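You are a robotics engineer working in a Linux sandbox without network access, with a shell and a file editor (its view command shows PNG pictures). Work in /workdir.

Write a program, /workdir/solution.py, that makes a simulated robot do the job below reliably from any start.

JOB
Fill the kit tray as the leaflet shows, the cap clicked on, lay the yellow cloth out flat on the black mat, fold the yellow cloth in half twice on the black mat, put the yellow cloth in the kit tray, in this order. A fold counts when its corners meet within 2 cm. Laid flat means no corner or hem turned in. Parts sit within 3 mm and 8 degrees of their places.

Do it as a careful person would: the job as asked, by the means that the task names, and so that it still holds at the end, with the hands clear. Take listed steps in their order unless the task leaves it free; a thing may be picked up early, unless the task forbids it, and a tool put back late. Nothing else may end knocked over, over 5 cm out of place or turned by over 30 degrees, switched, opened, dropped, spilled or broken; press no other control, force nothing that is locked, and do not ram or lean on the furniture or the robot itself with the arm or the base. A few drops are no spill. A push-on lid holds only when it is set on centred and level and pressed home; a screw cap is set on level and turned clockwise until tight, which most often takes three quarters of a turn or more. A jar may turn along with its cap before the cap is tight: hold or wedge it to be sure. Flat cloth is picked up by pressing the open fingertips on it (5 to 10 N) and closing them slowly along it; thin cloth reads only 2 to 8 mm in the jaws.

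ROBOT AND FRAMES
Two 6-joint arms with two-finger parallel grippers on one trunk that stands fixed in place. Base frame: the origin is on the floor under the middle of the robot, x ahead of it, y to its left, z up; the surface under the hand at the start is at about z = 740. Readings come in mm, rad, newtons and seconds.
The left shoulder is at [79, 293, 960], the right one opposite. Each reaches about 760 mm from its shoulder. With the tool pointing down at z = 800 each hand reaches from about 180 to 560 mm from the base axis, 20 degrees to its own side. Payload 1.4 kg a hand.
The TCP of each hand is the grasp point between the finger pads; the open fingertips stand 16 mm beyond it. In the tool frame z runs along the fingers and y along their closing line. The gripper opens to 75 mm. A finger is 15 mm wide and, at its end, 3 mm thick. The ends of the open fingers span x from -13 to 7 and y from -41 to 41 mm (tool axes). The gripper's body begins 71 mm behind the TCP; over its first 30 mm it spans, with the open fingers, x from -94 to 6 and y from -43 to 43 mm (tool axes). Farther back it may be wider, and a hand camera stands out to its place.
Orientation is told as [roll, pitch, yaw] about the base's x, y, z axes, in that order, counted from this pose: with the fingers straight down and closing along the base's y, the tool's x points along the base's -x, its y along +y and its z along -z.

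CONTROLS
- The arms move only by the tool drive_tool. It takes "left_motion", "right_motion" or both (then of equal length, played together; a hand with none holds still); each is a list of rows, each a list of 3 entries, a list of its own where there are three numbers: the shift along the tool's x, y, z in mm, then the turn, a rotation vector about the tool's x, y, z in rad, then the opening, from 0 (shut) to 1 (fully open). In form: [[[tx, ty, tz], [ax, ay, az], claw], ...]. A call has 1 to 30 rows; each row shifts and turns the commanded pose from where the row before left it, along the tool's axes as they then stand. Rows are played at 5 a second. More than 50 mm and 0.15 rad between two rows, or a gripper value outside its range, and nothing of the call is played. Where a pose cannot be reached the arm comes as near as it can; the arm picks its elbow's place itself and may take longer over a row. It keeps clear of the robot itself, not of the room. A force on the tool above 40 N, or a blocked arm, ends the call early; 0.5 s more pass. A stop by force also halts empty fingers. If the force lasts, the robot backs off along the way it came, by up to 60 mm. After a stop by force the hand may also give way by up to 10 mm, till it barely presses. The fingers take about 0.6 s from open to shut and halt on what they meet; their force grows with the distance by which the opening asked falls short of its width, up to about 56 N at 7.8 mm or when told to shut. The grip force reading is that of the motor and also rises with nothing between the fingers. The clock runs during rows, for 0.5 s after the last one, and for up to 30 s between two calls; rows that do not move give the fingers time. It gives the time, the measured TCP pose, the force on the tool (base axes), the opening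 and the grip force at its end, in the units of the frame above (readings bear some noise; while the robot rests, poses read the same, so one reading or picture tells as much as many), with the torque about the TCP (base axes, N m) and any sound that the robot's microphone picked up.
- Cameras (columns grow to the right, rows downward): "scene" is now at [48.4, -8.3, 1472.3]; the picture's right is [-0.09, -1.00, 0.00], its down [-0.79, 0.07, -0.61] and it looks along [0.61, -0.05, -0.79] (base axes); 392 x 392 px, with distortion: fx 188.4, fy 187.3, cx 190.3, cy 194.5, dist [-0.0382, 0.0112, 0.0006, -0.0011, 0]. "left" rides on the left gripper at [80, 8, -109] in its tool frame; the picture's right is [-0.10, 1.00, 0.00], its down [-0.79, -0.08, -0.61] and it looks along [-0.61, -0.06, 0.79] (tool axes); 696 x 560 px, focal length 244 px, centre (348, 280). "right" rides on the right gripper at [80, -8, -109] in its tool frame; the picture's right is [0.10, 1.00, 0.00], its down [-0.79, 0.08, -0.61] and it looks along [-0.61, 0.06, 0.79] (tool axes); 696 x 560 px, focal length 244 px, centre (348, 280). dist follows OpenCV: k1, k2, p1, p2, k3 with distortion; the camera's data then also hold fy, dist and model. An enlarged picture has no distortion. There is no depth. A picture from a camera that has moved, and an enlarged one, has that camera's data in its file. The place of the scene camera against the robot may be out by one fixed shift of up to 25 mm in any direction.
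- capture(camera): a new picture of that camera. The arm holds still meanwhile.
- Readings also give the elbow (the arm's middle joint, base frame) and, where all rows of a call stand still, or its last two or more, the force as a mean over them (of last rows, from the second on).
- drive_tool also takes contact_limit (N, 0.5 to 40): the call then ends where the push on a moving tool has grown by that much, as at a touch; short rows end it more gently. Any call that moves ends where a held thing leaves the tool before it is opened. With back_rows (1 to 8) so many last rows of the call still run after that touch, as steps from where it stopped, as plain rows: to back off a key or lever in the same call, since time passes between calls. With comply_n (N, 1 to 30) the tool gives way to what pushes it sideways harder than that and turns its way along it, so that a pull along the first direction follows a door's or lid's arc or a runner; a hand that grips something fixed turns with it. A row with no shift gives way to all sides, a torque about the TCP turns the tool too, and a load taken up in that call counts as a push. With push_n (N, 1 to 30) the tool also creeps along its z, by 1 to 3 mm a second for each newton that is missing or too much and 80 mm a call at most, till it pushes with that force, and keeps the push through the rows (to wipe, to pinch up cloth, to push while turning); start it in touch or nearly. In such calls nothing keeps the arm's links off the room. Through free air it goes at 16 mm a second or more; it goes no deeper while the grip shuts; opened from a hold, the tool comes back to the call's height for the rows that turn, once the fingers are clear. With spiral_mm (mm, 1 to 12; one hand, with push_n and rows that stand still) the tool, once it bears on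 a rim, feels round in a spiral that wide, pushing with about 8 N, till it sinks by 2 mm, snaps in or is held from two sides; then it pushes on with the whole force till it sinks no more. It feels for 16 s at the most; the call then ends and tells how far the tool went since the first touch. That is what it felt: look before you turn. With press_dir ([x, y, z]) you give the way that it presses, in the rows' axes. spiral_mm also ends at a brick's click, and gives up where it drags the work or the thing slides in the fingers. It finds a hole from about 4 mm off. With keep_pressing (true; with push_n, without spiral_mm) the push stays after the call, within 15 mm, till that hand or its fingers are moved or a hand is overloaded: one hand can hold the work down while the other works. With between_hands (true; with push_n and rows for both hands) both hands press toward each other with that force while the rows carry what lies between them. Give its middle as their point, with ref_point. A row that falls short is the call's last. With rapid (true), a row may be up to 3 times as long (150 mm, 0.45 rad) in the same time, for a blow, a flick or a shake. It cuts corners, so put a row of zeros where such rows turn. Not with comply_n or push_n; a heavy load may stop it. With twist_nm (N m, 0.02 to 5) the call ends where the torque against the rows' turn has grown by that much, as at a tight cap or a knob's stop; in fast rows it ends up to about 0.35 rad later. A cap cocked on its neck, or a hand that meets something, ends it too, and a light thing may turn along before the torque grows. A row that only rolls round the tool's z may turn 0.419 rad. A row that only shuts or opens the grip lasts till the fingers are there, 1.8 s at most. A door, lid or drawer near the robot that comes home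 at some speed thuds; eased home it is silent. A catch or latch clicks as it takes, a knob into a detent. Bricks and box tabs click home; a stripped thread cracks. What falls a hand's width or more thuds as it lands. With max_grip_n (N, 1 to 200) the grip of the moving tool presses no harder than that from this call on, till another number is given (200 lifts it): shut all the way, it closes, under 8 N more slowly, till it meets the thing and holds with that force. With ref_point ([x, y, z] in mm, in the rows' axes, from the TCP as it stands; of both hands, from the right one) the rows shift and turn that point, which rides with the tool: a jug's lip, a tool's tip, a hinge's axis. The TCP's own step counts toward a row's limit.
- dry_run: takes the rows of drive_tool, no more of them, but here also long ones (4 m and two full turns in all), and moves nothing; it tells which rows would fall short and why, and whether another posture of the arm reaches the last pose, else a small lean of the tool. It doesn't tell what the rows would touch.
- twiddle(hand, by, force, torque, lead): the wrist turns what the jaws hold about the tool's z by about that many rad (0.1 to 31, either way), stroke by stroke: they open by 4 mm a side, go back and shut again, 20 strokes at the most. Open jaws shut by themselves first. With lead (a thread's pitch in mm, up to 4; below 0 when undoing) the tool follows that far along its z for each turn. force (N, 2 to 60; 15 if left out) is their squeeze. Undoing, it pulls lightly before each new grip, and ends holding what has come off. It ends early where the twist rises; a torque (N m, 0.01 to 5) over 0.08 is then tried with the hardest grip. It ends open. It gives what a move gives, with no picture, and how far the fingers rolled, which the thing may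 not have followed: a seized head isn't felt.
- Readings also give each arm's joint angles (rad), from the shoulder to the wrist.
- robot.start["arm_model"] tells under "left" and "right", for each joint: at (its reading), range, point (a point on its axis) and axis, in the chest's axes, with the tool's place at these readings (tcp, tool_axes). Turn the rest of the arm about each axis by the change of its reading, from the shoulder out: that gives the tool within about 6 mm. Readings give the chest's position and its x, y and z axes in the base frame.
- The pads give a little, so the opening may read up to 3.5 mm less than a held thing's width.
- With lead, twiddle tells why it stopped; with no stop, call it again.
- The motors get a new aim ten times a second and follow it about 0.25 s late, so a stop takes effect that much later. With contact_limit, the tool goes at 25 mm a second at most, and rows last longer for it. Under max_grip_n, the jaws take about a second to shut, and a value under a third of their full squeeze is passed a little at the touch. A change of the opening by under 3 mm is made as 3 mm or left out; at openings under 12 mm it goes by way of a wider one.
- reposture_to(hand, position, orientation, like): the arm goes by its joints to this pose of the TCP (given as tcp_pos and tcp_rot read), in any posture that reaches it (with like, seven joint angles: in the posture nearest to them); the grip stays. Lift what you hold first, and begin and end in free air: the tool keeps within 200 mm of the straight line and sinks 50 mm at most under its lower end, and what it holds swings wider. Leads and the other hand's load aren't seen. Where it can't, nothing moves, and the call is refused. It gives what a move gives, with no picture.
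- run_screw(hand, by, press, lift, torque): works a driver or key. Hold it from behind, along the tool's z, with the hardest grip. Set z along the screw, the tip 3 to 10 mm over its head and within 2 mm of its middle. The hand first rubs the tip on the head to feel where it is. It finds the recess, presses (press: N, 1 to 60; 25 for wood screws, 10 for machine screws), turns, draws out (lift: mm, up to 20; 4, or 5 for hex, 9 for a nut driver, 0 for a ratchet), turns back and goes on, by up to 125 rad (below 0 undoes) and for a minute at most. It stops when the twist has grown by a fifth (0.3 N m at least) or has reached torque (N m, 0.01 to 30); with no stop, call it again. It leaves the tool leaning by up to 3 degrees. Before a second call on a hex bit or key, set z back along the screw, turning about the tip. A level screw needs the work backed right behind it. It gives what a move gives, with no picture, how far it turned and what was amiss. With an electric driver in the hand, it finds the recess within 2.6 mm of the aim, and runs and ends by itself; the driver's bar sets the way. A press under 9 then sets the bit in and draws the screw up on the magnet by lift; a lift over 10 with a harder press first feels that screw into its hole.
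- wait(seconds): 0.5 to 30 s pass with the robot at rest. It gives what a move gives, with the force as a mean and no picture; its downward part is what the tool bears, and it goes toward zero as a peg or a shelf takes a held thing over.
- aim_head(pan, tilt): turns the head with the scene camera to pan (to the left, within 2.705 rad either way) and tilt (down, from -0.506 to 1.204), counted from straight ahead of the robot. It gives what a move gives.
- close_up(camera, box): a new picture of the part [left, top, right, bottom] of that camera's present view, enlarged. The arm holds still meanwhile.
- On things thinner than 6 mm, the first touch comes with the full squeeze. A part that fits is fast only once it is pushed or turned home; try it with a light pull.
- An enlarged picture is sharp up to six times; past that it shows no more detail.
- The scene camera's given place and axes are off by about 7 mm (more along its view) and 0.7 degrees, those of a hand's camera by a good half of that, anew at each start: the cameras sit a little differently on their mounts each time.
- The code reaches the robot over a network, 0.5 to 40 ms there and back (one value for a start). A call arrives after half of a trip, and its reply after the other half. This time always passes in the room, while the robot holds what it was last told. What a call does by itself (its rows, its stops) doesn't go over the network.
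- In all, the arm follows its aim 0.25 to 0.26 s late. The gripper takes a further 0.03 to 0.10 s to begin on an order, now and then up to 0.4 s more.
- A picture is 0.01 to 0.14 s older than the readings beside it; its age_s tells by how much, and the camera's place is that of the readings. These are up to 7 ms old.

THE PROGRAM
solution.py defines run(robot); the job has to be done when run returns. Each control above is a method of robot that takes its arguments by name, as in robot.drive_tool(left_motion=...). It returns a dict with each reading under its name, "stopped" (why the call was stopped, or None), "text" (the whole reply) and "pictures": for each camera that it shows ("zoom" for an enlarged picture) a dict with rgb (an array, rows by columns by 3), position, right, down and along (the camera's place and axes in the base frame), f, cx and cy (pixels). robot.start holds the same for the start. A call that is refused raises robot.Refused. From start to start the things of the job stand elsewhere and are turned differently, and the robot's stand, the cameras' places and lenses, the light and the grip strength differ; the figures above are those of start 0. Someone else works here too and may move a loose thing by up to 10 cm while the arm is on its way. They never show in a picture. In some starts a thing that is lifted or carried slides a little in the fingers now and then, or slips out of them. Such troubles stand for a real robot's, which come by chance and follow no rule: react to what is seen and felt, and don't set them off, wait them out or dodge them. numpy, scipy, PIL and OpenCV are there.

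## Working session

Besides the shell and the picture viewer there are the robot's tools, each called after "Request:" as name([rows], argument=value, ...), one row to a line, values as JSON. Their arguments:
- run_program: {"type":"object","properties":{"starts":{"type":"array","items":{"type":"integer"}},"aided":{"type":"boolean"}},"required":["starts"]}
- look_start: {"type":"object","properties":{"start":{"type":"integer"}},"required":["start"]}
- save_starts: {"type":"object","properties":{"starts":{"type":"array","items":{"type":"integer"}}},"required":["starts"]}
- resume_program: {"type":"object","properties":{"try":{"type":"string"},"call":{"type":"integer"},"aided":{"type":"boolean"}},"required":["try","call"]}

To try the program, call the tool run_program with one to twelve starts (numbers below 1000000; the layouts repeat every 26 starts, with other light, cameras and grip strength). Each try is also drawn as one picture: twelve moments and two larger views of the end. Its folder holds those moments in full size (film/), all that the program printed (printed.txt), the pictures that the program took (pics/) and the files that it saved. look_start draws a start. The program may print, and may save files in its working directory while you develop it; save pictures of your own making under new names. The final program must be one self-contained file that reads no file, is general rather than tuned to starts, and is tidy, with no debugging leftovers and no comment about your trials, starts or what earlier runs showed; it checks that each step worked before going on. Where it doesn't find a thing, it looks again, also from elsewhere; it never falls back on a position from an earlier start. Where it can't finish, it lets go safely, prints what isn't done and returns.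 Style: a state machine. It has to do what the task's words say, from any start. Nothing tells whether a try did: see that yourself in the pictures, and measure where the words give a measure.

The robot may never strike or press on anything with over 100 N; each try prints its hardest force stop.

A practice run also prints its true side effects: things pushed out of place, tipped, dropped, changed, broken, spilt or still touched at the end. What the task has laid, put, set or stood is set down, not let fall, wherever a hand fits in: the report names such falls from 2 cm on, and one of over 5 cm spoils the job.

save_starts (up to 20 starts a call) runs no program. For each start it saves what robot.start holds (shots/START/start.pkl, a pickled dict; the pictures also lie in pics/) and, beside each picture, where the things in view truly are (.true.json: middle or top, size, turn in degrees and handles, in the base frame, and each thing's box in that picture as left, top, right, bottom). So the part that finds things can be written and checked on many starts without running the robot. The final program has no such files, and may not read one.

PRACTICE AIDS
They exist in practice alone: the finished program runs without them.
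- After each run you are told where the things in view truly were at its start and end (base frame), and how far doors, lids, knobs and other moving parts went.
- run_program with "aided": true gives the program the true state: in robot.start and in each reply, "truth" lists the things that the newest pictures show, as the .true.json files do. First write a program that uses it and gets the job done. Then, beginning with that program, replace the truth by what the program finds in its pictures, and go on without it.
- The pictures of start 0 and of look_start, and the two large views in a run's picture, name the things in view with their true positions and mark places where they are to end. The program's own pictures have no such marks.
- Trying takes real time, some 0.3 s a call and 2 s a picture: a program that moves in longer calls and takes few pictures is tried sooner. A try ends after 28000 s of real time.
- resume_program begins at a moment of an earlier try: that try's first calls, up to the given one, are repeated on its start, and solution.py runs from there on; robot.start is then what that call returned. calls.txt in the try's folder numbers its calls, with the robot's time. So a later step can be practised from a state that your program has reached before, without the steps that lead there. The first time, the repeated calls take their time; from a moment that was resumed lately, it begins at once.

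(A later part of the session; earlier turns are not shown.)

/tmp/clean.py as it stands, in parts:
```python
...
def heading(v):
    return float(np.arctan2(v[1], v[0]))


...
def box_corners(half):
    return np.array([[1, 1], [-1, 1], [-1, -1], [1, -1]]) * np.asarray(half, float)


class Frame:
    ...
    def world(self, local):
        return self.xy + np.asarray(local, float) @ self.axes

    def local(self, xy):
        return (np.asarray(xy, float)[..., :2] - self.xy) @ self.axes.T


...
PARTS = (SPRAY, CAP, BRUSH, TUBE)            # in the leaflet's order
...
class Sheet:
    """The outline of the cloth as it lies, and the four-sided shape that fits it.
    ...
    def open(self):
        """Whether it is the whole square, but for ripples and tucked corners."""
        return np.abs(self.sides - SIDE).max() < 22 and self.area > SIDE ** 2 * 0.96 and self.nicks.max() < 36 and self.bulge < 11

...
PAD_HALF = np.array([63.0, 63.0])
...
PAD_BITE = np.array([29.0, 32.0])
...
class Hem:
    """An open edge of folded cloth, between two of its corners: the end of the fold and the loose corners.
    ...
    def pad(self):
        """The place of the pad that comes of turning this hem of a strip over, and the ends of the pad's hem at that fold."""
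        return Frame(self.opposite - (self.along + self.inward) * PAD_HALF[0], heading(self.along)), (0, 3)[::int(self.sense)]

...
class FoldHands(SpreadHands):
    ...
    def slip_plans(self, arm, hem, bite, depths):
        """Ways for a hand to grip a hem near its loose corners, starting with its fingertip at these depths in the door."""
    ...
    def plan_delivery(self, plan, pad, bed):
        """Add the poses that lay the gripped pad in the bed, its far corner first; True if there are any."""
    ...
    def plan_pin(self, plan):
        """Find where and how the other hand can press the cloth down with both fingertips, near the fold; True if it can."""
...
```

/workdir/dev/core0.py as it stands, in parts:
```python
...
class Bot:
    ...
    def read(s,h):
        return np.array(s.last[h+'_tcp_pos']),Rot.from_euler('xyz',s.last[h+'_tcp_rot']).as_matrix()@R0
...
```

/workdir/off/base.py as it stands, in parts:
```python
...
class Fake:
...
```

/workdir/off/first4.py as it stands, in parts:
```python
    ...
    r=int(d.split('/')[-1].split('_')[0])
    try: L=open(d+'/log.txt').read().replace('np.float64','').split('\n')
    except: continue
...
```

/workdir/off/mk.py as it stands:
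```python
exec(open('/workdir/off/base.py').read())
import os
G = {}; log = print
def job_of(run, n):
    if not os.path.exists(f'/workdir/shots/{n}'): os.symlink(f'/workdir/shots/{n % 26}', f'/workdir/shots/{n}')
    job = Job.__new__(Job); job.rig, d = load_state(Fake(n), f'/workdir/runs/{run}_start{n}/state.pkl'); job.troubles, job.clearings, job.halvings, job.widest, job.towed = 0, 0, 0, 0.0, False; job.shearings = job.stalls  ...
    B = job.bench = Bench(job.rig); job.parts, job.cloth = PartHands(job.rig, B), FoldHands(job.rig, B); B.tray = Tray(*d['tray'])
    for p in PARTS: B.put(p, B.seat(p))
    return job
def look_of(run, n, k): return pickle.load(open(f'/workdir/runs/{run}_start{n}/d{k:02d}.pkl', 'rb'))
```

```bash
cd /workdir; for n in 212 224 231; do echo "== $n"; grep "^#\|truth\|stroke\|TROUBLE\|gaps\|draw\|tow" runs/178_start$n/log.txt | sed -e 's/np.float64//g; s/array//g; s/pairs.*//; s/call [0-9]* //; s/  */ /g' | awk '/^#/{n=substr($1,2)+0} /truth/{t=$0; next} n>=5{ if ($1 ~ /^#/) {gsub(/truth|top.*/,"",t); print $0, t} else print substr($0,1,100)}' | cut -c1-230; done
```

```text
== 212
#5 area 57673 sides [258. 183. 256. 273.] diag [302. 375.] nicks [ 1.1 2. 0.7 18. ] bulge 16.1   [[-135, 124, 1], [-78, -77, 1], [102, -145, 1], [120, 109, 1]] 
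 gaps 2.2 2.4 width 160 span 160 turn -0.01 lane [0. 0.] 0.0 (1, 312) 0 COMBS [42.0, 42.0]
#6 area 64315 sides [255. 248. 251. 254.] diag [351. 362.] nicks [ 0.5 1.6 22.8 0.6] bulge 2.9   [[-124, 129, 1], [-110, -108, 24], [127, -129, 1], [132, 125, 1]] 
 stroke ((0.08), [(([115., 112.]), ([-3., 1.])), (([-110., -102.]), ([ -3., -11.]))])
#7 area 65260 sides [254. 254. 254. 252.] diag [356. 361.] nicks [ 0.3 1.4 17.7 0.6] bulge 3.2   [[-127, 123, 1], [-116, -115, 11], [130, -128, 1], [129, 124, 1]] 
 stroke ((0.08), [(([112., 110.]), ([1., 3.])), (([-111., -114.]), ([-1., 1.]))])
#8 area 65182 sides [254. 253. 255. 253.] diag [356. 362.] nicks [ 0. 1.2 17. 0.8] bulge 3.1   [[-127, 123, 1], [-117, -115, 11], [130, -128, 1], [128, 124, 1]] 
 stroke False
 gaps 2.4 2.4 width 161 span 161 turn -0.05 lane [0. 0.] 0.0 (1, 312) 0 COMBS [42.0, 42.0]
#9 area 64758 sides [255. 248. 253. 255.] diag [354. 361.] nicks [ 0.6 1.5 17.1 0.2] bulge 3.9   [[-122, 126, 1], [-117, -107, 12], [128, -131, 1], [133, 123, 1]] 
 stroke ((0.08), [(([118., 110.]), ([-5., 3.])), (([-112., -104.]), ([-1., -8.]))])
#10 area 65226 sides [253. 252. 254. 254.] diag [356. 361.] nicks [ 0.7 3.8 17.7 0.2] bulge 3.3   [[-124, 125, 1], [-119, -113, 12], [129, -131, 1], [129, 124, 1]] 
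 stroke False
 gaps 2.4 2.4 width 162 span 162 turn -0.07 lane [0. 0.] 0.0 (1, 312) 0 COMBS [42.0, 42.0]
#11 area 64761 sides [255. 248. 253. 255.] diag [353. 362.] nicks [ 0.6 1.7 16.4 0.5] bulge 3.8   [[-118, 128, 1], [-119, -105, 12], [127, -136, 1], [138, 118, 2]] 
 stroke ((0.08), [(([121., 105.]), ([-9., 8.])), (([-113., -103.]), ([ -0., -10.]))])
#12 area 64879 sides [252. 251. 254. 256.] diag [354. 362.] nicks [ 0.6 1.5 17.8 0.4] bulge 3.2   [[-124, 125, 1], [-118, -112, 13], [128, -132, 2], [129, 122, 1]] 
 stroke False
 gaps 2.4 2.4 width 162 span 162 turn -0.05 lane [0. 0.] 0.0 (1, 312) 0 COMBS [42.0, 42.0]
#13 area 64767 sides [257. 250. 252. 254.] diag [354. 362.] nicks [ 0.5 1.9 17.7 0.2] bulge 3.6   [[-124, 125, 1], [-117, -110, 12], [127, -131, 2], [132, 123, 1]] 
 stroke ((0.08), [(([116., 109.]), ([-3., 4.])), (([-111., -107.]), ([-1., -6.]))])
#14 area 65464 sides [254. 255. 255. 253.] diag [358. 361.] nicks [ 0.6 1.3 20.4 0.1] bulge 3.0   [[-127, 123, 1], [-117, -116, 12], [129, -131, 2], [128, 124, 2]] 
 stroke False
 gaps 2.4 2.0 width 162 span 162 turn -0.07 lane [0. 0.] 0.0 (1, 312) 0 COMBS [42.0, 42.0]
#15 area 64934 sides [255. 250. 254. 254.] diag [355. 361.] nicks [ 0.2 1.5 17.1 0.4] bulge 3.4   [[-125, 127, 1], [-121, -108, 10], [126, -130, 1], [130, 125, 1]] 
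 stroke ((0.08), [(([114., 110.]), ([-1., 3.])), (([-115., -105.]), ([ 2., -7.]))])
#16 area 65205 sides [256. 251. 253. 254.] diag [356. 362.] nicks [ 0.4 1.5 15.5 0.4] bulge 3.3   [[-126, 127, 1], [-120, -112, 10], [126, -130, 1], [130, 124, 1]] 
 stroke ((0.08), [(([114., 110.]), ([-1., 3.])), (([-115., -108.]), ([ 2., -5.]))])
#17 area 65277 sides [256. 254. 252. 253.] diag [357. 361.] nicks [ 0.5 1.6 20. 0.1] bulge 3.4   [[-127, 125, 1], [-118, -113, 13], [127, -130, 1], [129, 124, 1]] 
 stroke False
 gaps 2.4 2.0 width 158 span 158 turn -0.05 lane [0. 0.] 0.0 (1, 312) 0 COMBS [42.0, 42.0]
#18 area 65204 sides [256. 250. 254. 256.] diag [357. 361.] nicks [ 0.5 1.3 18.7 0.6] bulge 2.9   [[-130, 122, 1], [-116, -114, 11], [131, -126, 1], [127, 129, 1]] 
 stroke ((0.08), [(([111., 115.]), ([ 2., -2.])), (([-111., -111.]), ([-2., -2.]))])
#19 area 65222 sides [255. 251. 254. 255.] diag [357. 361.] nicks [ 0.5 1.3 21. 0.5] bulge 3.0   [[-130, 122, 1], [-114, -113, 13], [131, -126, 1], [126, 129, 1]] 
 stroke False
 gaps 2.4 2.4 width 160 span 160 turn -0.06 lane [0. 0.] 0.0 (1, 312) 0 COMBS [42.0, 42.0]
#20 area 64877 sides [256. 250. 253. 254.] diag [355. 361.] nicks [ 0.7 4. 19.3 0.4] bulge 3.1   [[-127, 123, 1], [-114, -113, 11], [128, -130, 1], [130, 124, 2]] 
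 stroke ((0.08), [(([114., 111.]), ([-1., 2.])), (([-111., -109.]), ([-1., -4.]))])
#21 area 64939 sides [256. 251. 253. 254.] diag [355. 362.] nicks [ 0.7 1.6 20.4 0.3] bulge 3.6   [[-127, 123, 1], [-114, -112, 12], [128, -130, 1], [130, 124, 1]] 
 stroke False
 gaps 2.4 2.2 width 159 span 159 turn -0.06 lane [0. 0.] 0.0 (1, 312) 0 COMBS [42.0, 42.0]
#22 area 64905 sides [256. 251. 253. 253.] diag [355. 362.] nicks [ 0.3 1.5 19.8 0.5] bulge 3.3   [[-128, 124, 1], [-114, -113, 11], [129, -128, 1], [129, 125, 1]] 
 stroke ((0.08), [(([112., 112.]), ([0., 1.])), (([-111., -110.]), ([-1., -3.]))])
#23 area 65204 sides [255. 253. 254. 253.] diag [357. 361.] nicks [ 0.2 1.5 20.4 0.4] bulge 3.2   [[-128, 124, 1], [-115, -114, 13], [129, -128, 1], [129, 125, 1]] 
== 224
#5 area 62741 sides [248. 242. 246. 254.] diag [355. 346.] nicks [1.9 0.4 0.2 0.7] bulge 4.5   [[-105, -64, 7], [142, -88, 4], [170, 165, 1], [-83, 182, 1]] 
 stroke ((0.0), [(([-70., 164.]), ([-26., 6.])), (([129., -67.]), ([-2., -8.]))])
#6 area 64763 sides [255. 246. 250. 254.] diag [353. 357.] nicks [1.1 1. 0.3 0.6] bulge 3.9   [[-105, -81, 8], [146, -92, 4], [153, 163, 1], [-103, 168, 1]] 
TROUBLE the cloth was not held on its middle line
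#7 area 58013 sides [259. 212. 239. 247.] diag [325. 349.] nicks [2.7 1.8 2.7 2.1] bulge 18.2   [[-116, -28, 6], [133, -81, 4], [155, 159, 1], [-96, 173, 1]] 
TROUBLE the cloth was not held by its corners
#8 area 58006 sides [260. 212. 236. 247.] diag [325. 349.] nicks [3. 2. 1.2 1.9] bulge 18.2   [[-116, -28, 6], [133, -81, 4], [155, 159, 1], [-96, 173, 1]] 
 gaps 2.3 2.3 width 161 span 161 turn -1.59 lane [20. 38.] -0.77 (1, 332) 90 COMBS [42.0, 42.0]
#9 area 64651 sides [249. 250. 254. 252.] diag [352. 359.] nicks [0.3 1.8 0.4 0.1] bulge 3.4   [[-86, 195, 7], [-109, -57, 3], [147, -79, 1], [164, 174, 1]] 
 stroke ((0.0), [(([-78., 179.]), ([-30., -9.])), (([132., -62.]), ([-8., -9.]))])
#10 area 62364 sides [241. 236. 251. 256.] diag [343. 354.] nicks [0.5 0.5 0.4 0.5] bulge 9.9   [[-101, 172, 5], [-109, -64, 3], [147, -91, 1], [152, 165, 2]] 
 stroke ((0.0), [(([-78., 157.]), ([-15., 5.])), (([133., -75.]), ([ 0., -0.]))])
#11 area 61770 sides [241. 236. 250. 254.] diag [339. 355.] nicks [0.3 1.5 0.5 0.4] bulge 11.0   [[-112, 165, 3], [-110, -70, 3], [147, -89, 1], [142, 165, 1]] 
 stroke ((0.0), [(([-88., 152.]), ([-4., 3.])), (([132., -74.]), ([-0., -1.]))])
#12 area 61798 sides [240. 237. 250. 254.] diag [338. 355.] nicks [0.3 0.5 0.7 0.6] bulge 11.5   [[-115, 164, 2], [-110, -71, 3], [146, -88, 1], [140, 165, 1]] 
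 gaps 2.2 2.5 width 157 span 157 turn -0.13 lane [20. 38.] -0.77 (1, 332) 90 COMBS [42.0, 42.0]
#13 area 64560 sides [251. 251. 253. 251.] diag [353. 358.] nicks [0.3 1.6 1.4 0.1] bulge 2.8   [[-96, 184, 6], [-108, -70, 3], [148, -81, 1], [155, 172, 1]] 
 stroke ((0.0), [(([-86., 167.]), ([-16., -7.])), (([132., -65.]), ([-6., -8.]))])
#14 area 63747 sides [248. 244. 252. 255.] diag [349. 357.] nicks [0.2 0.3 0.6 0.5] bulge 4.4   [[-100, 173, 4], [-109, -71, 3], [147, -89, 1], [154, 165, 2]] 
 stroke ((0.0), [(([-83., 159.]), ([-13., 1.])), (([132., -74.]), ([-0., -1.]))])
#15 area 62737 sides [242. 240. 252. 255.] diag [344. 355.] nicks [0.2 1. 0.6 0.9] bulge 10.0   [[-107, 168, 3], [-109, -71, 3], [148, -87, 1], [148, 166, 1]] 
 stroke ((0.0), [(([-84., 155.]), ([-9., 3.])), (([133., -73.]), ([-1., -1.]))])
#16 area 62176 sides [240. 238. 250. 254.] diag [342. 353.] nicks [0.1 1.3 0.7 0.9] bulge 11.9   [[-112, 165, 4], [-109, -71, 3], [148, -86, 1], [142, 168, 1]] 
 gaps 2.2 2.3 width 160 span 160 turn -0.15 lane [20. 38.] -0.77 (1, 332) 90 COMBS [42.0, 42.0]
#17 area 64013 sides [251. 250. 248. 252.] diag [350. 357.] nicks [1.8 1.8 0.2 0.3] bulge 3.1   [[-90, 186, 7], [-109, -68, 2], [140, -91, 1], [163, 158, 2]] 
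 stroke ((0.0), [(([-81., 169.]), ([-21., -5.])), (([125., -73.]), ([ 4., -7.]))])
#18 area 62919 sides [244. 242. 251. 253.] diag [345. 355.] nicks [0.4 0.8 0.1 0.1] bulge 7.0   [[-101, 170, 4], [-110, -70, 3], [146, -91, 1], [153, 161, 2]] 
 stroke ((0.0), [(([-82., 157.]), ([-12., 4.])), (([131., -75.]), ([ 1., -1.]))])
#19 area 61770 sides [239. 238. 251. 254.] diag [340. 354.] nicks [0.6 1.2 0.7 0.9] bulge 11.5   [[-111, 165, 2], [-110, -71, 3], [146, -88, 1], [144, 163, 2]] 
 gaps 2.2 2.3 width 159 span 159 turn -0.14 lane [20. 38.] -0.77 (1, 332) 90 COMBS [42.0, 42.0]
#20 area 60351 sides [252. 262. 248. 218.] diag [356. 336.] nicks [0.4 1.9 3.6 0.1] bulge 15.3   [[-92, 182, 6], [-98, -74, 3], [141, -30, 1], [160, 167, 1]] 
 gaps 2.2 2.3 width 155 span 155 turn 0.06 lane [-0. 38.] -0.77 (-1, 330) 0.0 [42.0, 42.0]
#21 area 62835 sides [242. 247. 255. 249.] diag [342. 360.] nicks [0.1 0.1 0.3 2.6] bulge 3.8   [[-124, 170, 3], [-134, -83, 3], [115, -94, 1], [115, 158, 2]] 
 stroke ((0.0), [(([-112., 152.]), ([ 13., -14.])), (([107., -81.]), ([ 23., -14.]))])
#22 area 61874 sides [238. 238. 258. 250.] diag [339. 356.] nicks [0.1 0.8 0.2 5.8] bulge 17.4   [[-108, 168, 3], [-115, -84, 3], [138, -90, 1], [126, 160, 2]] 
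 gaps 1.1 2.3 width 151 span 154 turn -1.24 lane [-0. 38.] -0.77 (-1, 330) 0.0 [42.0, 42.0]
TROUBLE a hand was stopped on its way: stopped in row 10 (left hand): the held thing left the tool; 
#23 area 22144 sides [322. 80. 49. 312.] diag [354. 95.] nicks [107.1 1.2 0.9 2.4] bulge 52.2   [[202, 79, 1], [153, -47, 1], [64, -99, 1], [167, -44, 1]] 
== 231
#5 area 59773 sides [252. 258. 245. 218.] diag [349. 338.] nicks [17.2 0.3 3.6 6.5] bulge 4.6   [[77, -25, 1], [-156, -81, 1], [-163, 169, 1], [70, 142, 1]] 
 gaps 2.2 2.2 width 143 span 154 turn -1.74 lane [-20. 38.] 0.0 (1, 292) 0 COMBS [42.0, 42.0]
#6 area 61273 sides [249. 250. 238. 245.] diag [355. 339.] nicks [3.7 0.3 0.1 8.1] bulge 17.4   [[-139, -66, 1], [-95, 183, 1], [152, 132, 1], [80, -87, 1]] 
 gaps 2.2 2.2 width 153 span 154 turn 0.26 lane [-20. 38.] 0.0 (-1, 330) 0.0 [42.0, 42.0]
#7 area 61482 sides [250. 244. 244. 247.] diag [352. 344.] nicks [ 1.9 9.1 0.6 14.4] bulge 6.3   [[-142, -93, 1], [-134, 146, 1], [104, 163, 1], [81, -68, 1]] 
 stroke ((0.08), [(([-131., 144.]), ([-2., 7.])), (([ 87., -67.]), ([ 6., -7.]))])
#8 area 63190 sides [250. 250. 246. 252.] diag [354. 351.] nicks [ 1.4 9.5 0.1 14.3] bulge 6.4   [[-149, -89, 1], [-134, 150, 1], [105, 161, 1], [83, -74, 1]] 
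 stroke False
 gaps 2.6 1.9 width 160 span 160 turn -1.63 lane [-20. 38.] 0.0 (1, 292) 0 COMBS [42.0, 42.0]
#9 area 63146 sides [252. 253. 246. 247.] diag [351. 355.] nicks [8.3 0.3 1.4 0.7] bulge 10.0   [[-100, 179, 1], [137, 154, 1], [131, -91, 4], [-114, -74, 1]] 
 stroke ((0.31), [(([134., 141.]), ([-41., 10.])), (([-101., -62.]), ([-32., -13.]))])
#10 area 64195 sides [251. 254. 251. 248.] diag [357. 353.] nicks [5.6 0.1 1. 1. ] bulge 4.6   [[-141, 170, 1], [103, 163, 1], [105, -86, 3], [-149, -83, 1]] 
#11 area 16935 sides [135. 124. 131. 124.] diag [183. 180.] nicks [7.9 1.5 0.1 0.1] bulge 4.6   [[47, 151, 1], [44, 146, 3], [52, 147, 7], [55, 141, 7]] 
#12 area 17112 sides [137. 124. 129. 125.] diag [184. 181.] nicks [8.2 1. 0.3 2. ] bulge 4.8   [[85, 83, 1], [79, 81, 3], [85, 76, 8], [84, 70, 8]] 
#13 area 16109 sides [125. 125. 122. 129.] diag [180. 174.] nicks [14.3 0.8 0.5 2. ] bulge 6.7   [[183, 239, 5], [178, 236, 5], [177, 230, 8], [170, 229, 9]] 
```

```bash
cd /workdir; for n in 216 227 226 233 221 208; do echo "== $n"; awk '/STATE quarter/{p=1} p' runs/178_start$n/log.txt | grep -v "^STATE\|MARK\|unmoved\|stands\|pinned\|tray seen\|wall\|   pin \|^#" | sed -e 's/np.float64//g; s/array//g; s/ top.*pairs/ /; s/call [0-9]* //; s/  */ /g' | cut -c1-150 | head -24; done
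```

```text
== 216
 slip gap 3.8 right cost 0.22 [0.7 1.1] [0.8 0.9] floor -1.1
 slip near [-6, 1, 14] [-13, 2, 14] far [-11, 6, 5] [-8, 10, 8] tip [22, -28, 8] max 255
 far [-11.5 6.8]
 down near [-24, 3, 15] [-17, 6, 19] far [-10, 7, 5] [-7, 10, 8] tip [-44, -27, 11] max 20
 out near [-12, 4, 6] [-16, 15, 4] far [-9, 7, 3] [-6, 10, 5] tip [-18, -33, 63] max 12
 truth [[118, 109, 4], [110, 116, 3], [113, 119, 5], [107, 113, 6]] [5, 5, 9, 11, 11, 12]
 shove None ((0.64), ([40., 42.]), -0.75, ['right'])
 truth [[127, 38, 4], [127, 48, 3], [131, 49, 5], [123, 48, 6]] [5, 5, 8, 10, 11, 12]
 slip gap 4.2 right cost 0.25 [0.6 1.1] [0.7 0.9] floor -0.5
 slip near [9, 3, 9] [9, -8, 7] far [-125, -6, 17] [-123, -3, 12] tip [28, -32, 10] max 14
 over [[121, 292, 198], [126, 292, 183], [134, 289, 179], [128, 294, 185]] [3, 9, 10, 15, 16, 23]
 down [[170, 237, 22], [159, 243, 6], [160, 231, 5], [174, 238, 12]] [11, 12, 17, 17, 20, 21]
 truth [[178, 234, 20], [164, 242, 7], [169, 233, 5], [185, 237, 15]] [9, 10, 18, 19, 21, 23]
 bed [[69.0, 66.0], [-47.0, 88.0], [-59.0, -40.0], [62.0, -51.0]] [73. 85.]
== 227
 slip gap 2.7 right cost 0.18 [0.7 1.1] [0.8 0.9] floor 1.0
 slip near [2, 8, 6] [3, 7, 1] far [3, 6, 6] [6, 2, 1] tip [24, -30, 5] max 254
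 far [1.8 2.5]
 down near [11, 0, 4] [-4, 11, 18] far [4, 8, 1] [7, 1, 1] tip [-19, -29, 12] max 23
 out near [12, 4, 2] [0, 9, 14] far [5, 6, 2] [7, 0, 1] tip [9, -38, 53] max 18
 truth [[-120, 158, 2], [-112, 158, 2], [-115, 153, 1], [-107, 161, 14]] [6, 6, 8, 13, 17, 18]
 shove None None
 stand [((1.74), ([614., 91.]), 0.45), ((1.63), ([614., 91.]), 0.9), ((1.77), ([614., 91.]), 1.35), ((2.07), ([559., 148.]), 0.45), ((1.83), ([559., 1
 truth [[-120, 158, 2], [-112, 158, 2], [-115, 153, 1], [-107, 161, 14]] [6, 6, 8, 13, 17, 18]
 shove None ((0.7), ([-60., 84.]), -1.25, ['left'])
 truth [[-10, 164, 2], [-6, 158, 1], [-13, 160, 1], [-4, 153, 15]] [5, 7, 7, 15, 18, 18]
 slip gap 5.0 right cost 0.19 [0.7 1.1] [0.8 0.9] floor 1.0
 slip near [2, 1, 9] [2, -3, 9] far [-129, -8, 23] [-125, -6, 3] tip [33, -35, 6] max 20
 over [[-26, 320, 185], [-31, 320, 186], [-34, 322, 181], [-32, 325, 201]] [5, 6, 9, 16, 17, 20]
 down [[39, 292, 18], [33, 291, 17], [21, 284, 7], [33, 294, 33]] [6, 16, 16, 17, 22, 30]
 truth [[59, 192, 11], [61, 198, 10], [50, 216, 5], [58, 201, 25]] [6, 16, 16, 21, 26, 26]
 bed [[54.0, 60.0], [-50.0, 56.0], [-92.0, -51.0], [44.0, -60.0]] [81. 64.]
== 226
 slip gap 2.8 right cost 0.23 [0.8 1.1] [0.8 0.9] floor 0.1
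 slip near [6, 12, 6] [13, 9, 1] far [-3, 6, 1] [2, -1, 1] tip [22, -25, 7] max 246
 far [-1.8 2.8]
 down near [-5, 9, 5] [-16, 8, 20] far [1, 2, 1] [3, -1, 1] tip [-25, -28, 11] max 28
 out near [-1, 10, 4] [-10, 8, 17] far [2, 1, 1] [3, -2, 1] tip [2, -34, 58] max 23
 truth [[-62, 151, 4], [-55, 144, 17], [-71, 144, 1], [-69, 146, 1]] [3, 10, 13, 16, 21, 23]
 shove None ((0.77), ([-40., 63.]), -0.5, ['left'])
 truth [[-7, 150, 5], [-4, 139, 18], [-19, 148, 1], [-16, 149, 2]] [3, 10, 13, 17, 23, 25]
 shove None ((0.67), ([-40., 42.]), 0.0, ['left'])
 truth [[-9, 131, 5], [-6, 121, 18], [-21, 129, 1], [-18, 130, 2]] [3, 10, 13, 17, 22, 24]
 shove None ((0.66), ([-40., 63.]), 0.0, ['left'])
 truth [[-10, 148, 5], [-7, 137, 18], [-21, 146, 1], [-19, 148, 2]] [3, 10, 12, 17, 23, 24]
 stand [((1.0), ([619., 41.]), -1.35), ((1.11), ([644., 66.]), -0.9), ((1.45), ([646., 69.]), -0.45), ((0.77), ([619., 41.]), 0.0), ((1.45), ([645., 6
 truth [[-10, 148, 5], [-7, 137, 18], [-21, 146, 1], [-19, 148, 2]] [3, 10, 12, 17, 23, 24]
 shove None ((0.67), ([-40., 42.]), 0.0, ['left'])
 truth [[-12, 129, 5], [-8, 119, 18], [-23, 127, 1], [-21, 129, 2]] [3, 10, 12, 17, 23, 24]
 shove None ((0.66), ([-40., 63.]), 0.0, ['left'])
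 truth [[-11, 148, 5], [-8, 138, 18], [-22, 145, 1], [-20, 147, 2]] [3, 10, 12, 17, 22, 23]
 shove None ((0.67), ([-40., 42.]), 0.0, ['left'])
 truth [[-12, 131, 5], [-8, 120, 18], [-23, 128, 1], [-21, 130, 2]] [3, 10, 12, 17, 23, 24]
 stand [((0.98), ([591., 60.]), -1.35), ((0.88), ([619., 89.]), -0.9), ((1.12), ([623., 93.]), -0.45), ((0.89), ([591., 60.]), 0.0), ((0.71), ([620., 
 truth [[-12, 131, 5], [-8, 120, 18], [-23, 128, 1], [-21, 130, 2]] [3, 10, 12, 17, 23, 24]
 slip gap 4.0 right cost 0.49 [0.7 1.1] [0.8 0.9] floor 1.6
 slip near [7, 0, 12] [6, -11, 21] far [-128, -1, 3] [-125, 1, 1] tip [35, -30, 9] max 26
== 233
 slip gap 2.7 right cost 0.33 [0.9 1.1] [0.8 0.9] floor -0.3
 slip near [29, 9, 2] [-3, -5, 5] far [-1, 6, 5] [-1, 2, 5] tip [20, -29, 8] max 253
 far [-4.2 4.2]
 down near [-49, 6, 18] [-13, 5, 19] far [0, 7, 4] [0, 2, 4] tip [-31, -28, 10] max 51
 out near [-37, 10, 9] [-16, 10, 4] far [1, 6, 5] [1, 2, 4] tip [-8, -35, 60] max 39
 truth [[-49, 143, 4], [-32, 131, 9], [-66, 149, 5], [-68, 146, 4]] [4, 17, 19, 22, 39, 39]
 shove None None
 stand [((1.81), ([676., 85.]), 0.9), ((1.89), ([649., 58.]), 1.35), ((1.2), ([649., 58.]), 1.8), ((2.01), ([618., 140.]), 0.9), ((2.09), ([592., 113.
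 truth [[-49, 143, 4], [-32, 131, 9], [-66, 149, 5], [-68, 146, 4]] [4, 17, 19, 22, 39, 39]
 shove None ((0.56), ([-20., 63.]), -0.5, ['left'])
 truth [[8, 139, 6], [18, 121, 9], [-4, 151, 5], [-7, 148, 4]] [4, 17, 19, 20, 37, 37]
 slip gap 4.9 right cost 0.19 [0.7 1.1] [0.8 0.9] floor -1.0
 slip near [4, -2, 10] [11, -3, 7] far [-123, -20, 24] [-121, -36, 28] tip [30, -35, 9] max 38
 over [[55, 303, 201], [39, 303, 206], [69, 308, 188], [64, 310, 178]] [11, 17, 19, 26, 35, 38]
 down [[110, 264, 31], [94, 265, 36], [123, 269, 16], [120, 274, 12]] [7, 17, 20, 23, 35, 36]
 truth [[76, 211, 12], [71, 229, 15], [78, 199, 8], [81, 202, 6]] [4, 13, 14, 19, 31, 32]
 bed [[49.0, 61.0], [-71.0, 52.0], [-75.0, -73.0], [56.0, -62.0]] [77. 72.]
== 221
 slip gap 2.3 right cost 0.18 [0.7 1.1] [0.8 0.9] floor 0.6
 slip near [1, 6, 6] [-4, 6, 9] far [-4, 7, 4] [0, 2, 1] tip [26, -30, 8] max 254
 far [-2.5 3.5]
 down near [-8, 13, 18] [-4, 10, 18] far [1, 3, 3] [1, 1, 1] tip [-27, -27, 13] max 23
 out near [-5, 13, 10] [5, 6, 6] far [3, 3, 3] [2, 1, 1] tip [-1, -36, 55] max 17
 truth [[-115, 155, 6], [-104, 161, 10], [-112, 149, 1], [-113, 151, 3]] [3, 5, 8, 13, 15, 17]
 shove None ((0.93), ([-60., 84.]), -1.25, ['left'])
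 truth [[-8, 165, 6], [1, 156, 8], [-13, 161, 1], [-11, 161, 4]] [4, 5, 9, 13, 14, 16]
 shove None ((0.66), ([-40., 84.]), 0.0, ['left'])
 truth [[7, 160, 6], [16, 151, 8], [3, 156, 1], [4, 156, 4]] [3, 5, 8, 13, 14, 16]
 shove None ((0.65), ([-60., 84.]), 0.0, ['left'])
 truth [[-8, 160, 6], [1, 151, 8], [-13, 156, 1], [-11, 156, 4]] [4, 5, 8, 13, 14, 17]
 stand [((1.17), ([637., 68.]), -1.35), ((0.79), ([637., 68.]), -0.9), ((1.83), ([662., 93.]), -0.45), ((0.76), ([637., 68.]), 0.0), ((0.72), ([637., 
 truth [[-8, 160, 6], [1, 151, 8], [-13, 156, 1], [-11, 156, 4]] [4, 5, 8, 13, 14, 17]
 slip gap 4.6 right cost 0.46 [0.7 1.1] [0.8 0.9] floor 0.9
 slip near [10, 0, 9] [6, -9, 19] far [-127, -4, 7] [-127, -9, 1] tip [34, -32, 9] max 19
 over [[110, 281, 186], [103, 277, 195], [93, 279, 176], [101, 282, 184]] [9, 12, 12, 12, 20, 22]
 down [[173, 252, 16], [168, 251, 27], [144, 253, 12], [164, 255, 14]] [10, 12, 14, 20, 28, 29]
 truth [[176, 224, 8], [168, 223, 9], [173, 231, 5], [173, 230, 7]] [2, 6, 8, 9, 9, 10]
 bed [[89.0, 35.0], [-22.0, 104.0], [-56.0, -22.0], [53.0, -69.0]] [91. 96.]
== 208
 slip gap 2.4 right cost 0.27 [0.7 1.1] [0.6 0.9] floor -1.4
 slip near [0, 3, 5] [-4, 3, 4] far [-3, 11, 1] [3, 9, 1] tip [23, -29, 8] max 257
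 far [-1. 9.]
 down near [-5, 7, 9] [-2, 14, 15] far [0, 12, 1] [6, 9, 1] tip [-26, -26, 12] max 17
 out near [0, 8, 4] [-5, 18, 6] far [0, 12, 1] [6, 9, 2] tip [0, -35, 57] max 15
 truth [[131, 131, 2], [130, 125, 4], [140, 120, 6], [134, 125, 1]] [5, 6, 7, 9, 11, 15]
 shove None ((0.61), ([40., 63.]), -0.5, ['right'])
 truth [[126, 90, 1], [124, 83, 5], [128, 74, 6], [125, 84, 1]] [4, 6, 8, 10, 12, 17]
 slip gap 3.8 right cost 0.27 [0.7 1.1] [0.7 0.9] floor -1.0
 slip near [7, -2, 8] [7, -6, 6] far [-132, -8, 14] [-137, -13, 23] tip [32, -34, 8] max 21
 truth [[128, 87, 2], [127, 80, 5], [128, 74, 6], [127, 84, 1]] [3, 6, 6, 8, 11, 14]
 slip gap 3.8 right cost 0.33 [0.7 1.1] [0.6 0.9] floor -1.0
 slip near [2, -6, 9] [2, -11, 16] far [-130, -13, 6] [-134, -16, 21] tip [35, -34, 9] max 16
 truth [[130, 82, 3], [130, 76, 5], [129, 70, 6], [129, 79, 1]] [4, 5, 6, 6, 10, 12]
 slip gap 3.8 right cost 0.27 [0.7 1.1] [0.7 0.9] floor -1.1
 slip near [1, -5, 11] [1, -9, 18] far [-131, -11, 8] [-133, -16, 23] tip [34, -34, 9] max 17
 truth [[131, 69, 2], [129, 65, 5], [126, 60, 6], [129, 66, 1]] [4, 4, 5, 6, 8, 11]
 slip gap 3.8 right cost 0.26 [0.7 1.1] [0.8 0.9] floor -1.0
 slip near [2, 1, 10] [2, -3, 18] far [-129, -8, 8] [-129, -10, 22] tip [34, -35, 9] max 15
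 truth [[132, 68, 2], [131, 63, 5], [128, 59, 7], [130, 64, 1]] [4, 5, 5, 6, 8, 11]
 slip gap 3.8 right cost 0.26 [0.7 1.1] [0.8 0.9] floor -0.9
 slip near [2, 1, 11] [2, -2, 18] far [-128, -8, 10] [-129, -9, 22] tip [35, -35, 9] max 14
 truth [[133, 64, 2], [131, 60, 5], [128, 55, 6], [130, 60, 1]] [4, 5, 5, 6, 7, 11]
 slip gap 3.8 right cost 0.26 [0.7 1.1] [0.8 0.9] floor -0.5
```

```bash
cd /workdir; grep -B1 "^#17\|^#16" runs/178_start208/log.txt | cut -c1-200;  grep -B1 "^#22" runs/178_start226/log.txt | cut -c1-200; grep -h "lane" runs/178_*/log.txt runs/177_*/log.txt | sed 's/.*lane//; s/\[42.*//; s/\[52.*//' | sort | uniq -c | sort -k1 -n -r | head -24; cat > /tmp/t5.py <<'EOF'
exec(open('/workdir/off/mk.py').read())
def unmark(run,n,name):
    class U(pickle.Unpickler):
        def persistent_load(s,k):
            if k=='robot': return Fake(n)
            if k.startswith('part'): return PARTS[int(k[4:])]
            return globals()[k]
    return U(open(f'/workdir/runs/{run}_start{n}/mark_{name}.pkl','rb')).load()
for n,ks in ((221,(7,8,9)),(226,(14,15,16))):
    job_of(178,n); job,th,_=unmark(178,n,'slip'); H=job.cloth; rig=job.rig; fold=th['plan']; ends=fold.hem.pad()[1]; bed=job.bench.tray.bed
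    for k in ks:
        D=look_of(178,n,k); S=Sheet(D['outline'],heading(fold.hem.along)+(-1.25 if n==221 else -0.5))
        out=[]
        for C in (S.corners,S.frame.world(box_corners(PAD_HALF))):
            p=next(H.slip_plans(rig.right,Hem(C,*ends),PAD_BITE,(-20,14)),None)
            out.append((bool(p), p and H.plan_delivery(p,S.frame,bed), p and p.poses and H.plan_pin(p)))
        print(n,k,rig.mat.local(S.frame.xy).round(),round(S.frame.yaw,2),out,S.sides.round())
EOF
python3 /tmp/t5.py; grep -n "def allows" -A16 src/30_rig.py
```

```text
  truth [[131, 59, 2], [130, 56, 6], [125, 47, 7], [128, 55, 1]] top 18.0 open 0.28 pairs [5, 5, 5, 10, 10, 14]
#16 call 788 area 17083 sides [130. 128. 128. 126.] diag [185. 177.] nicks [2.7 0.1 0.7 2.5] bulge 3.1
--
  truth [[169, 215, 5], [168, 215, 7], [159, 214, 9], [136, 225, 5]] top 34.0 open 0.23 pairs [2, 9, 11, 26, 34, 34]
#17 call 835 area 14242 sides [128. 132. 114. 104.] diag [150. 185.] nicks [ 7.5 15.2  1.4  1.4] bulge 5.7
  truth [[173, 227, 13], [167, 231, 28], [152, 231, 7], [176, 237, 5]] top 33.0 open 0.24 pairs [13, 17, 22, 25, 26, 26]
#22 call 965 area 14107 sides [148. 180. 109.  73.] diag [138. 203.] nicks [ 0.7 52.2  1.5  0.5] bulge 24.0
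     18  [0. 0.] 0.0 (1, 312) 0 COMBS 
     11  [0. 0.] 0.0 (-1, 330) 0.0  
      9  [-0. 38.] -0.77 (-1, 330) 0.0  
      8  [20. 38.] -0.77 (1, 332) 90 COMBS 
      7  [-20.  38.] 0.0 (1, 292) 0 COMBS 
      7  [-0. 38.] -0.77 (1, 312) 0 COMBS 
      7  [ 0. 20.] -0.77 (-1, 330) 0.0  
      6  [ 0. 20.] -0.77 (1, 312) 0 COMBS 
      5  [-20.  38.] 0.0 (-1, 330) 0.0  
      5  [-0. 38.] -0.77 (1, 312) 90 COMBS 
      4  [ 0. 20.] -0.77 (1, 312) 30 COMBS 
      3  [20. 38.] -0.77 (1, 332) 60 COMBS 
      3  [20. 38.] -0.77 (1, 332) 30 COMBS 
      3  [20. 38.] -0.77 (1, 332) 0 COMBS 
      3  [-20.  38.] 0.0 (1, 292) 90 COMBS 
      3  [ 0. 20.] 0.0 (1, 312) 90 COMBS 
      2  [20. 20.] -0.77 (-1, 330) 0.0  
      2  [-0. 38.] -0.8 (1, 312) 30 COMBS 
      2  [-0. 20.] -0.8 (-1, 330) 0.0  
      2  [  0. -20.] 0.0 (-1, 330) 0.0  
      1  [20. 38.] -0.77 (-1, 330) 0.0  
      1  [-0. 38.] -0.77 (-1, 280) 0.0  
      1  [-0. 20.] -0.8 (1, 312) 30 COMBS 
      1  [ 0. 38.] -0.8 (1, 312) 0 COMBS 
221 7 [-59.  91.] -0.61 [(True, False, None), (True, True, np.True_)] [140. 127. 125. 129.]
221 8 [-43.  85.] -0.61 [(True, False, None), (True, True, np.True_)] [140. 127. 125. 129.]
221 9 [-59.  86.] -0.62 [(True, False, None), (True, True, np.True_)] [140. 127. 125. 130.]
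226 14 [-40.  65.] -0.29 [(True, False, None), (True, True, np.True_)] [141. 124. 124. 125.]
226 15 [-41.  46.] -0.28 [(True, False, None), (True, True, np.True_)] [141. 125. 124. 124.]
226 16 [-41.  63.] -0.28 [(True, False, None), (True, True, np.True_)] [141. 124. 124. 125.]
215:    def allows(self, arm, positions, axes, room=0.12, clear=12.0, **options):
216-        positions = np.broadcast_to(positions, axes.shape[:-1])
217-        good = np.array(arm.rough_joints(positions, axes)[1] > room)
218-        good[good] = self.clearance(positions[good], axes[good], **options) > clear
219-        return good
220-
221-    def hand_view(self, arm, box=None):
222-        if box is None:
223-            view = View(self.robot.capture(camera=arm.name)["pictures"][arm.name])
224-        else:
225-            view = View(self.robot.close_up(camera=arm.name, box=[int(v) for v in box])["pictures"]["zoom"])
226-        view.q = arm.joints_in(view)
227-        arm.place(view)
228-        for part in arm.fingers(arm.gap):
229-            view.hide(view.hand[0] + part @ view.hand[1].T, view.f * 0.012)
230-        return view
231-
```

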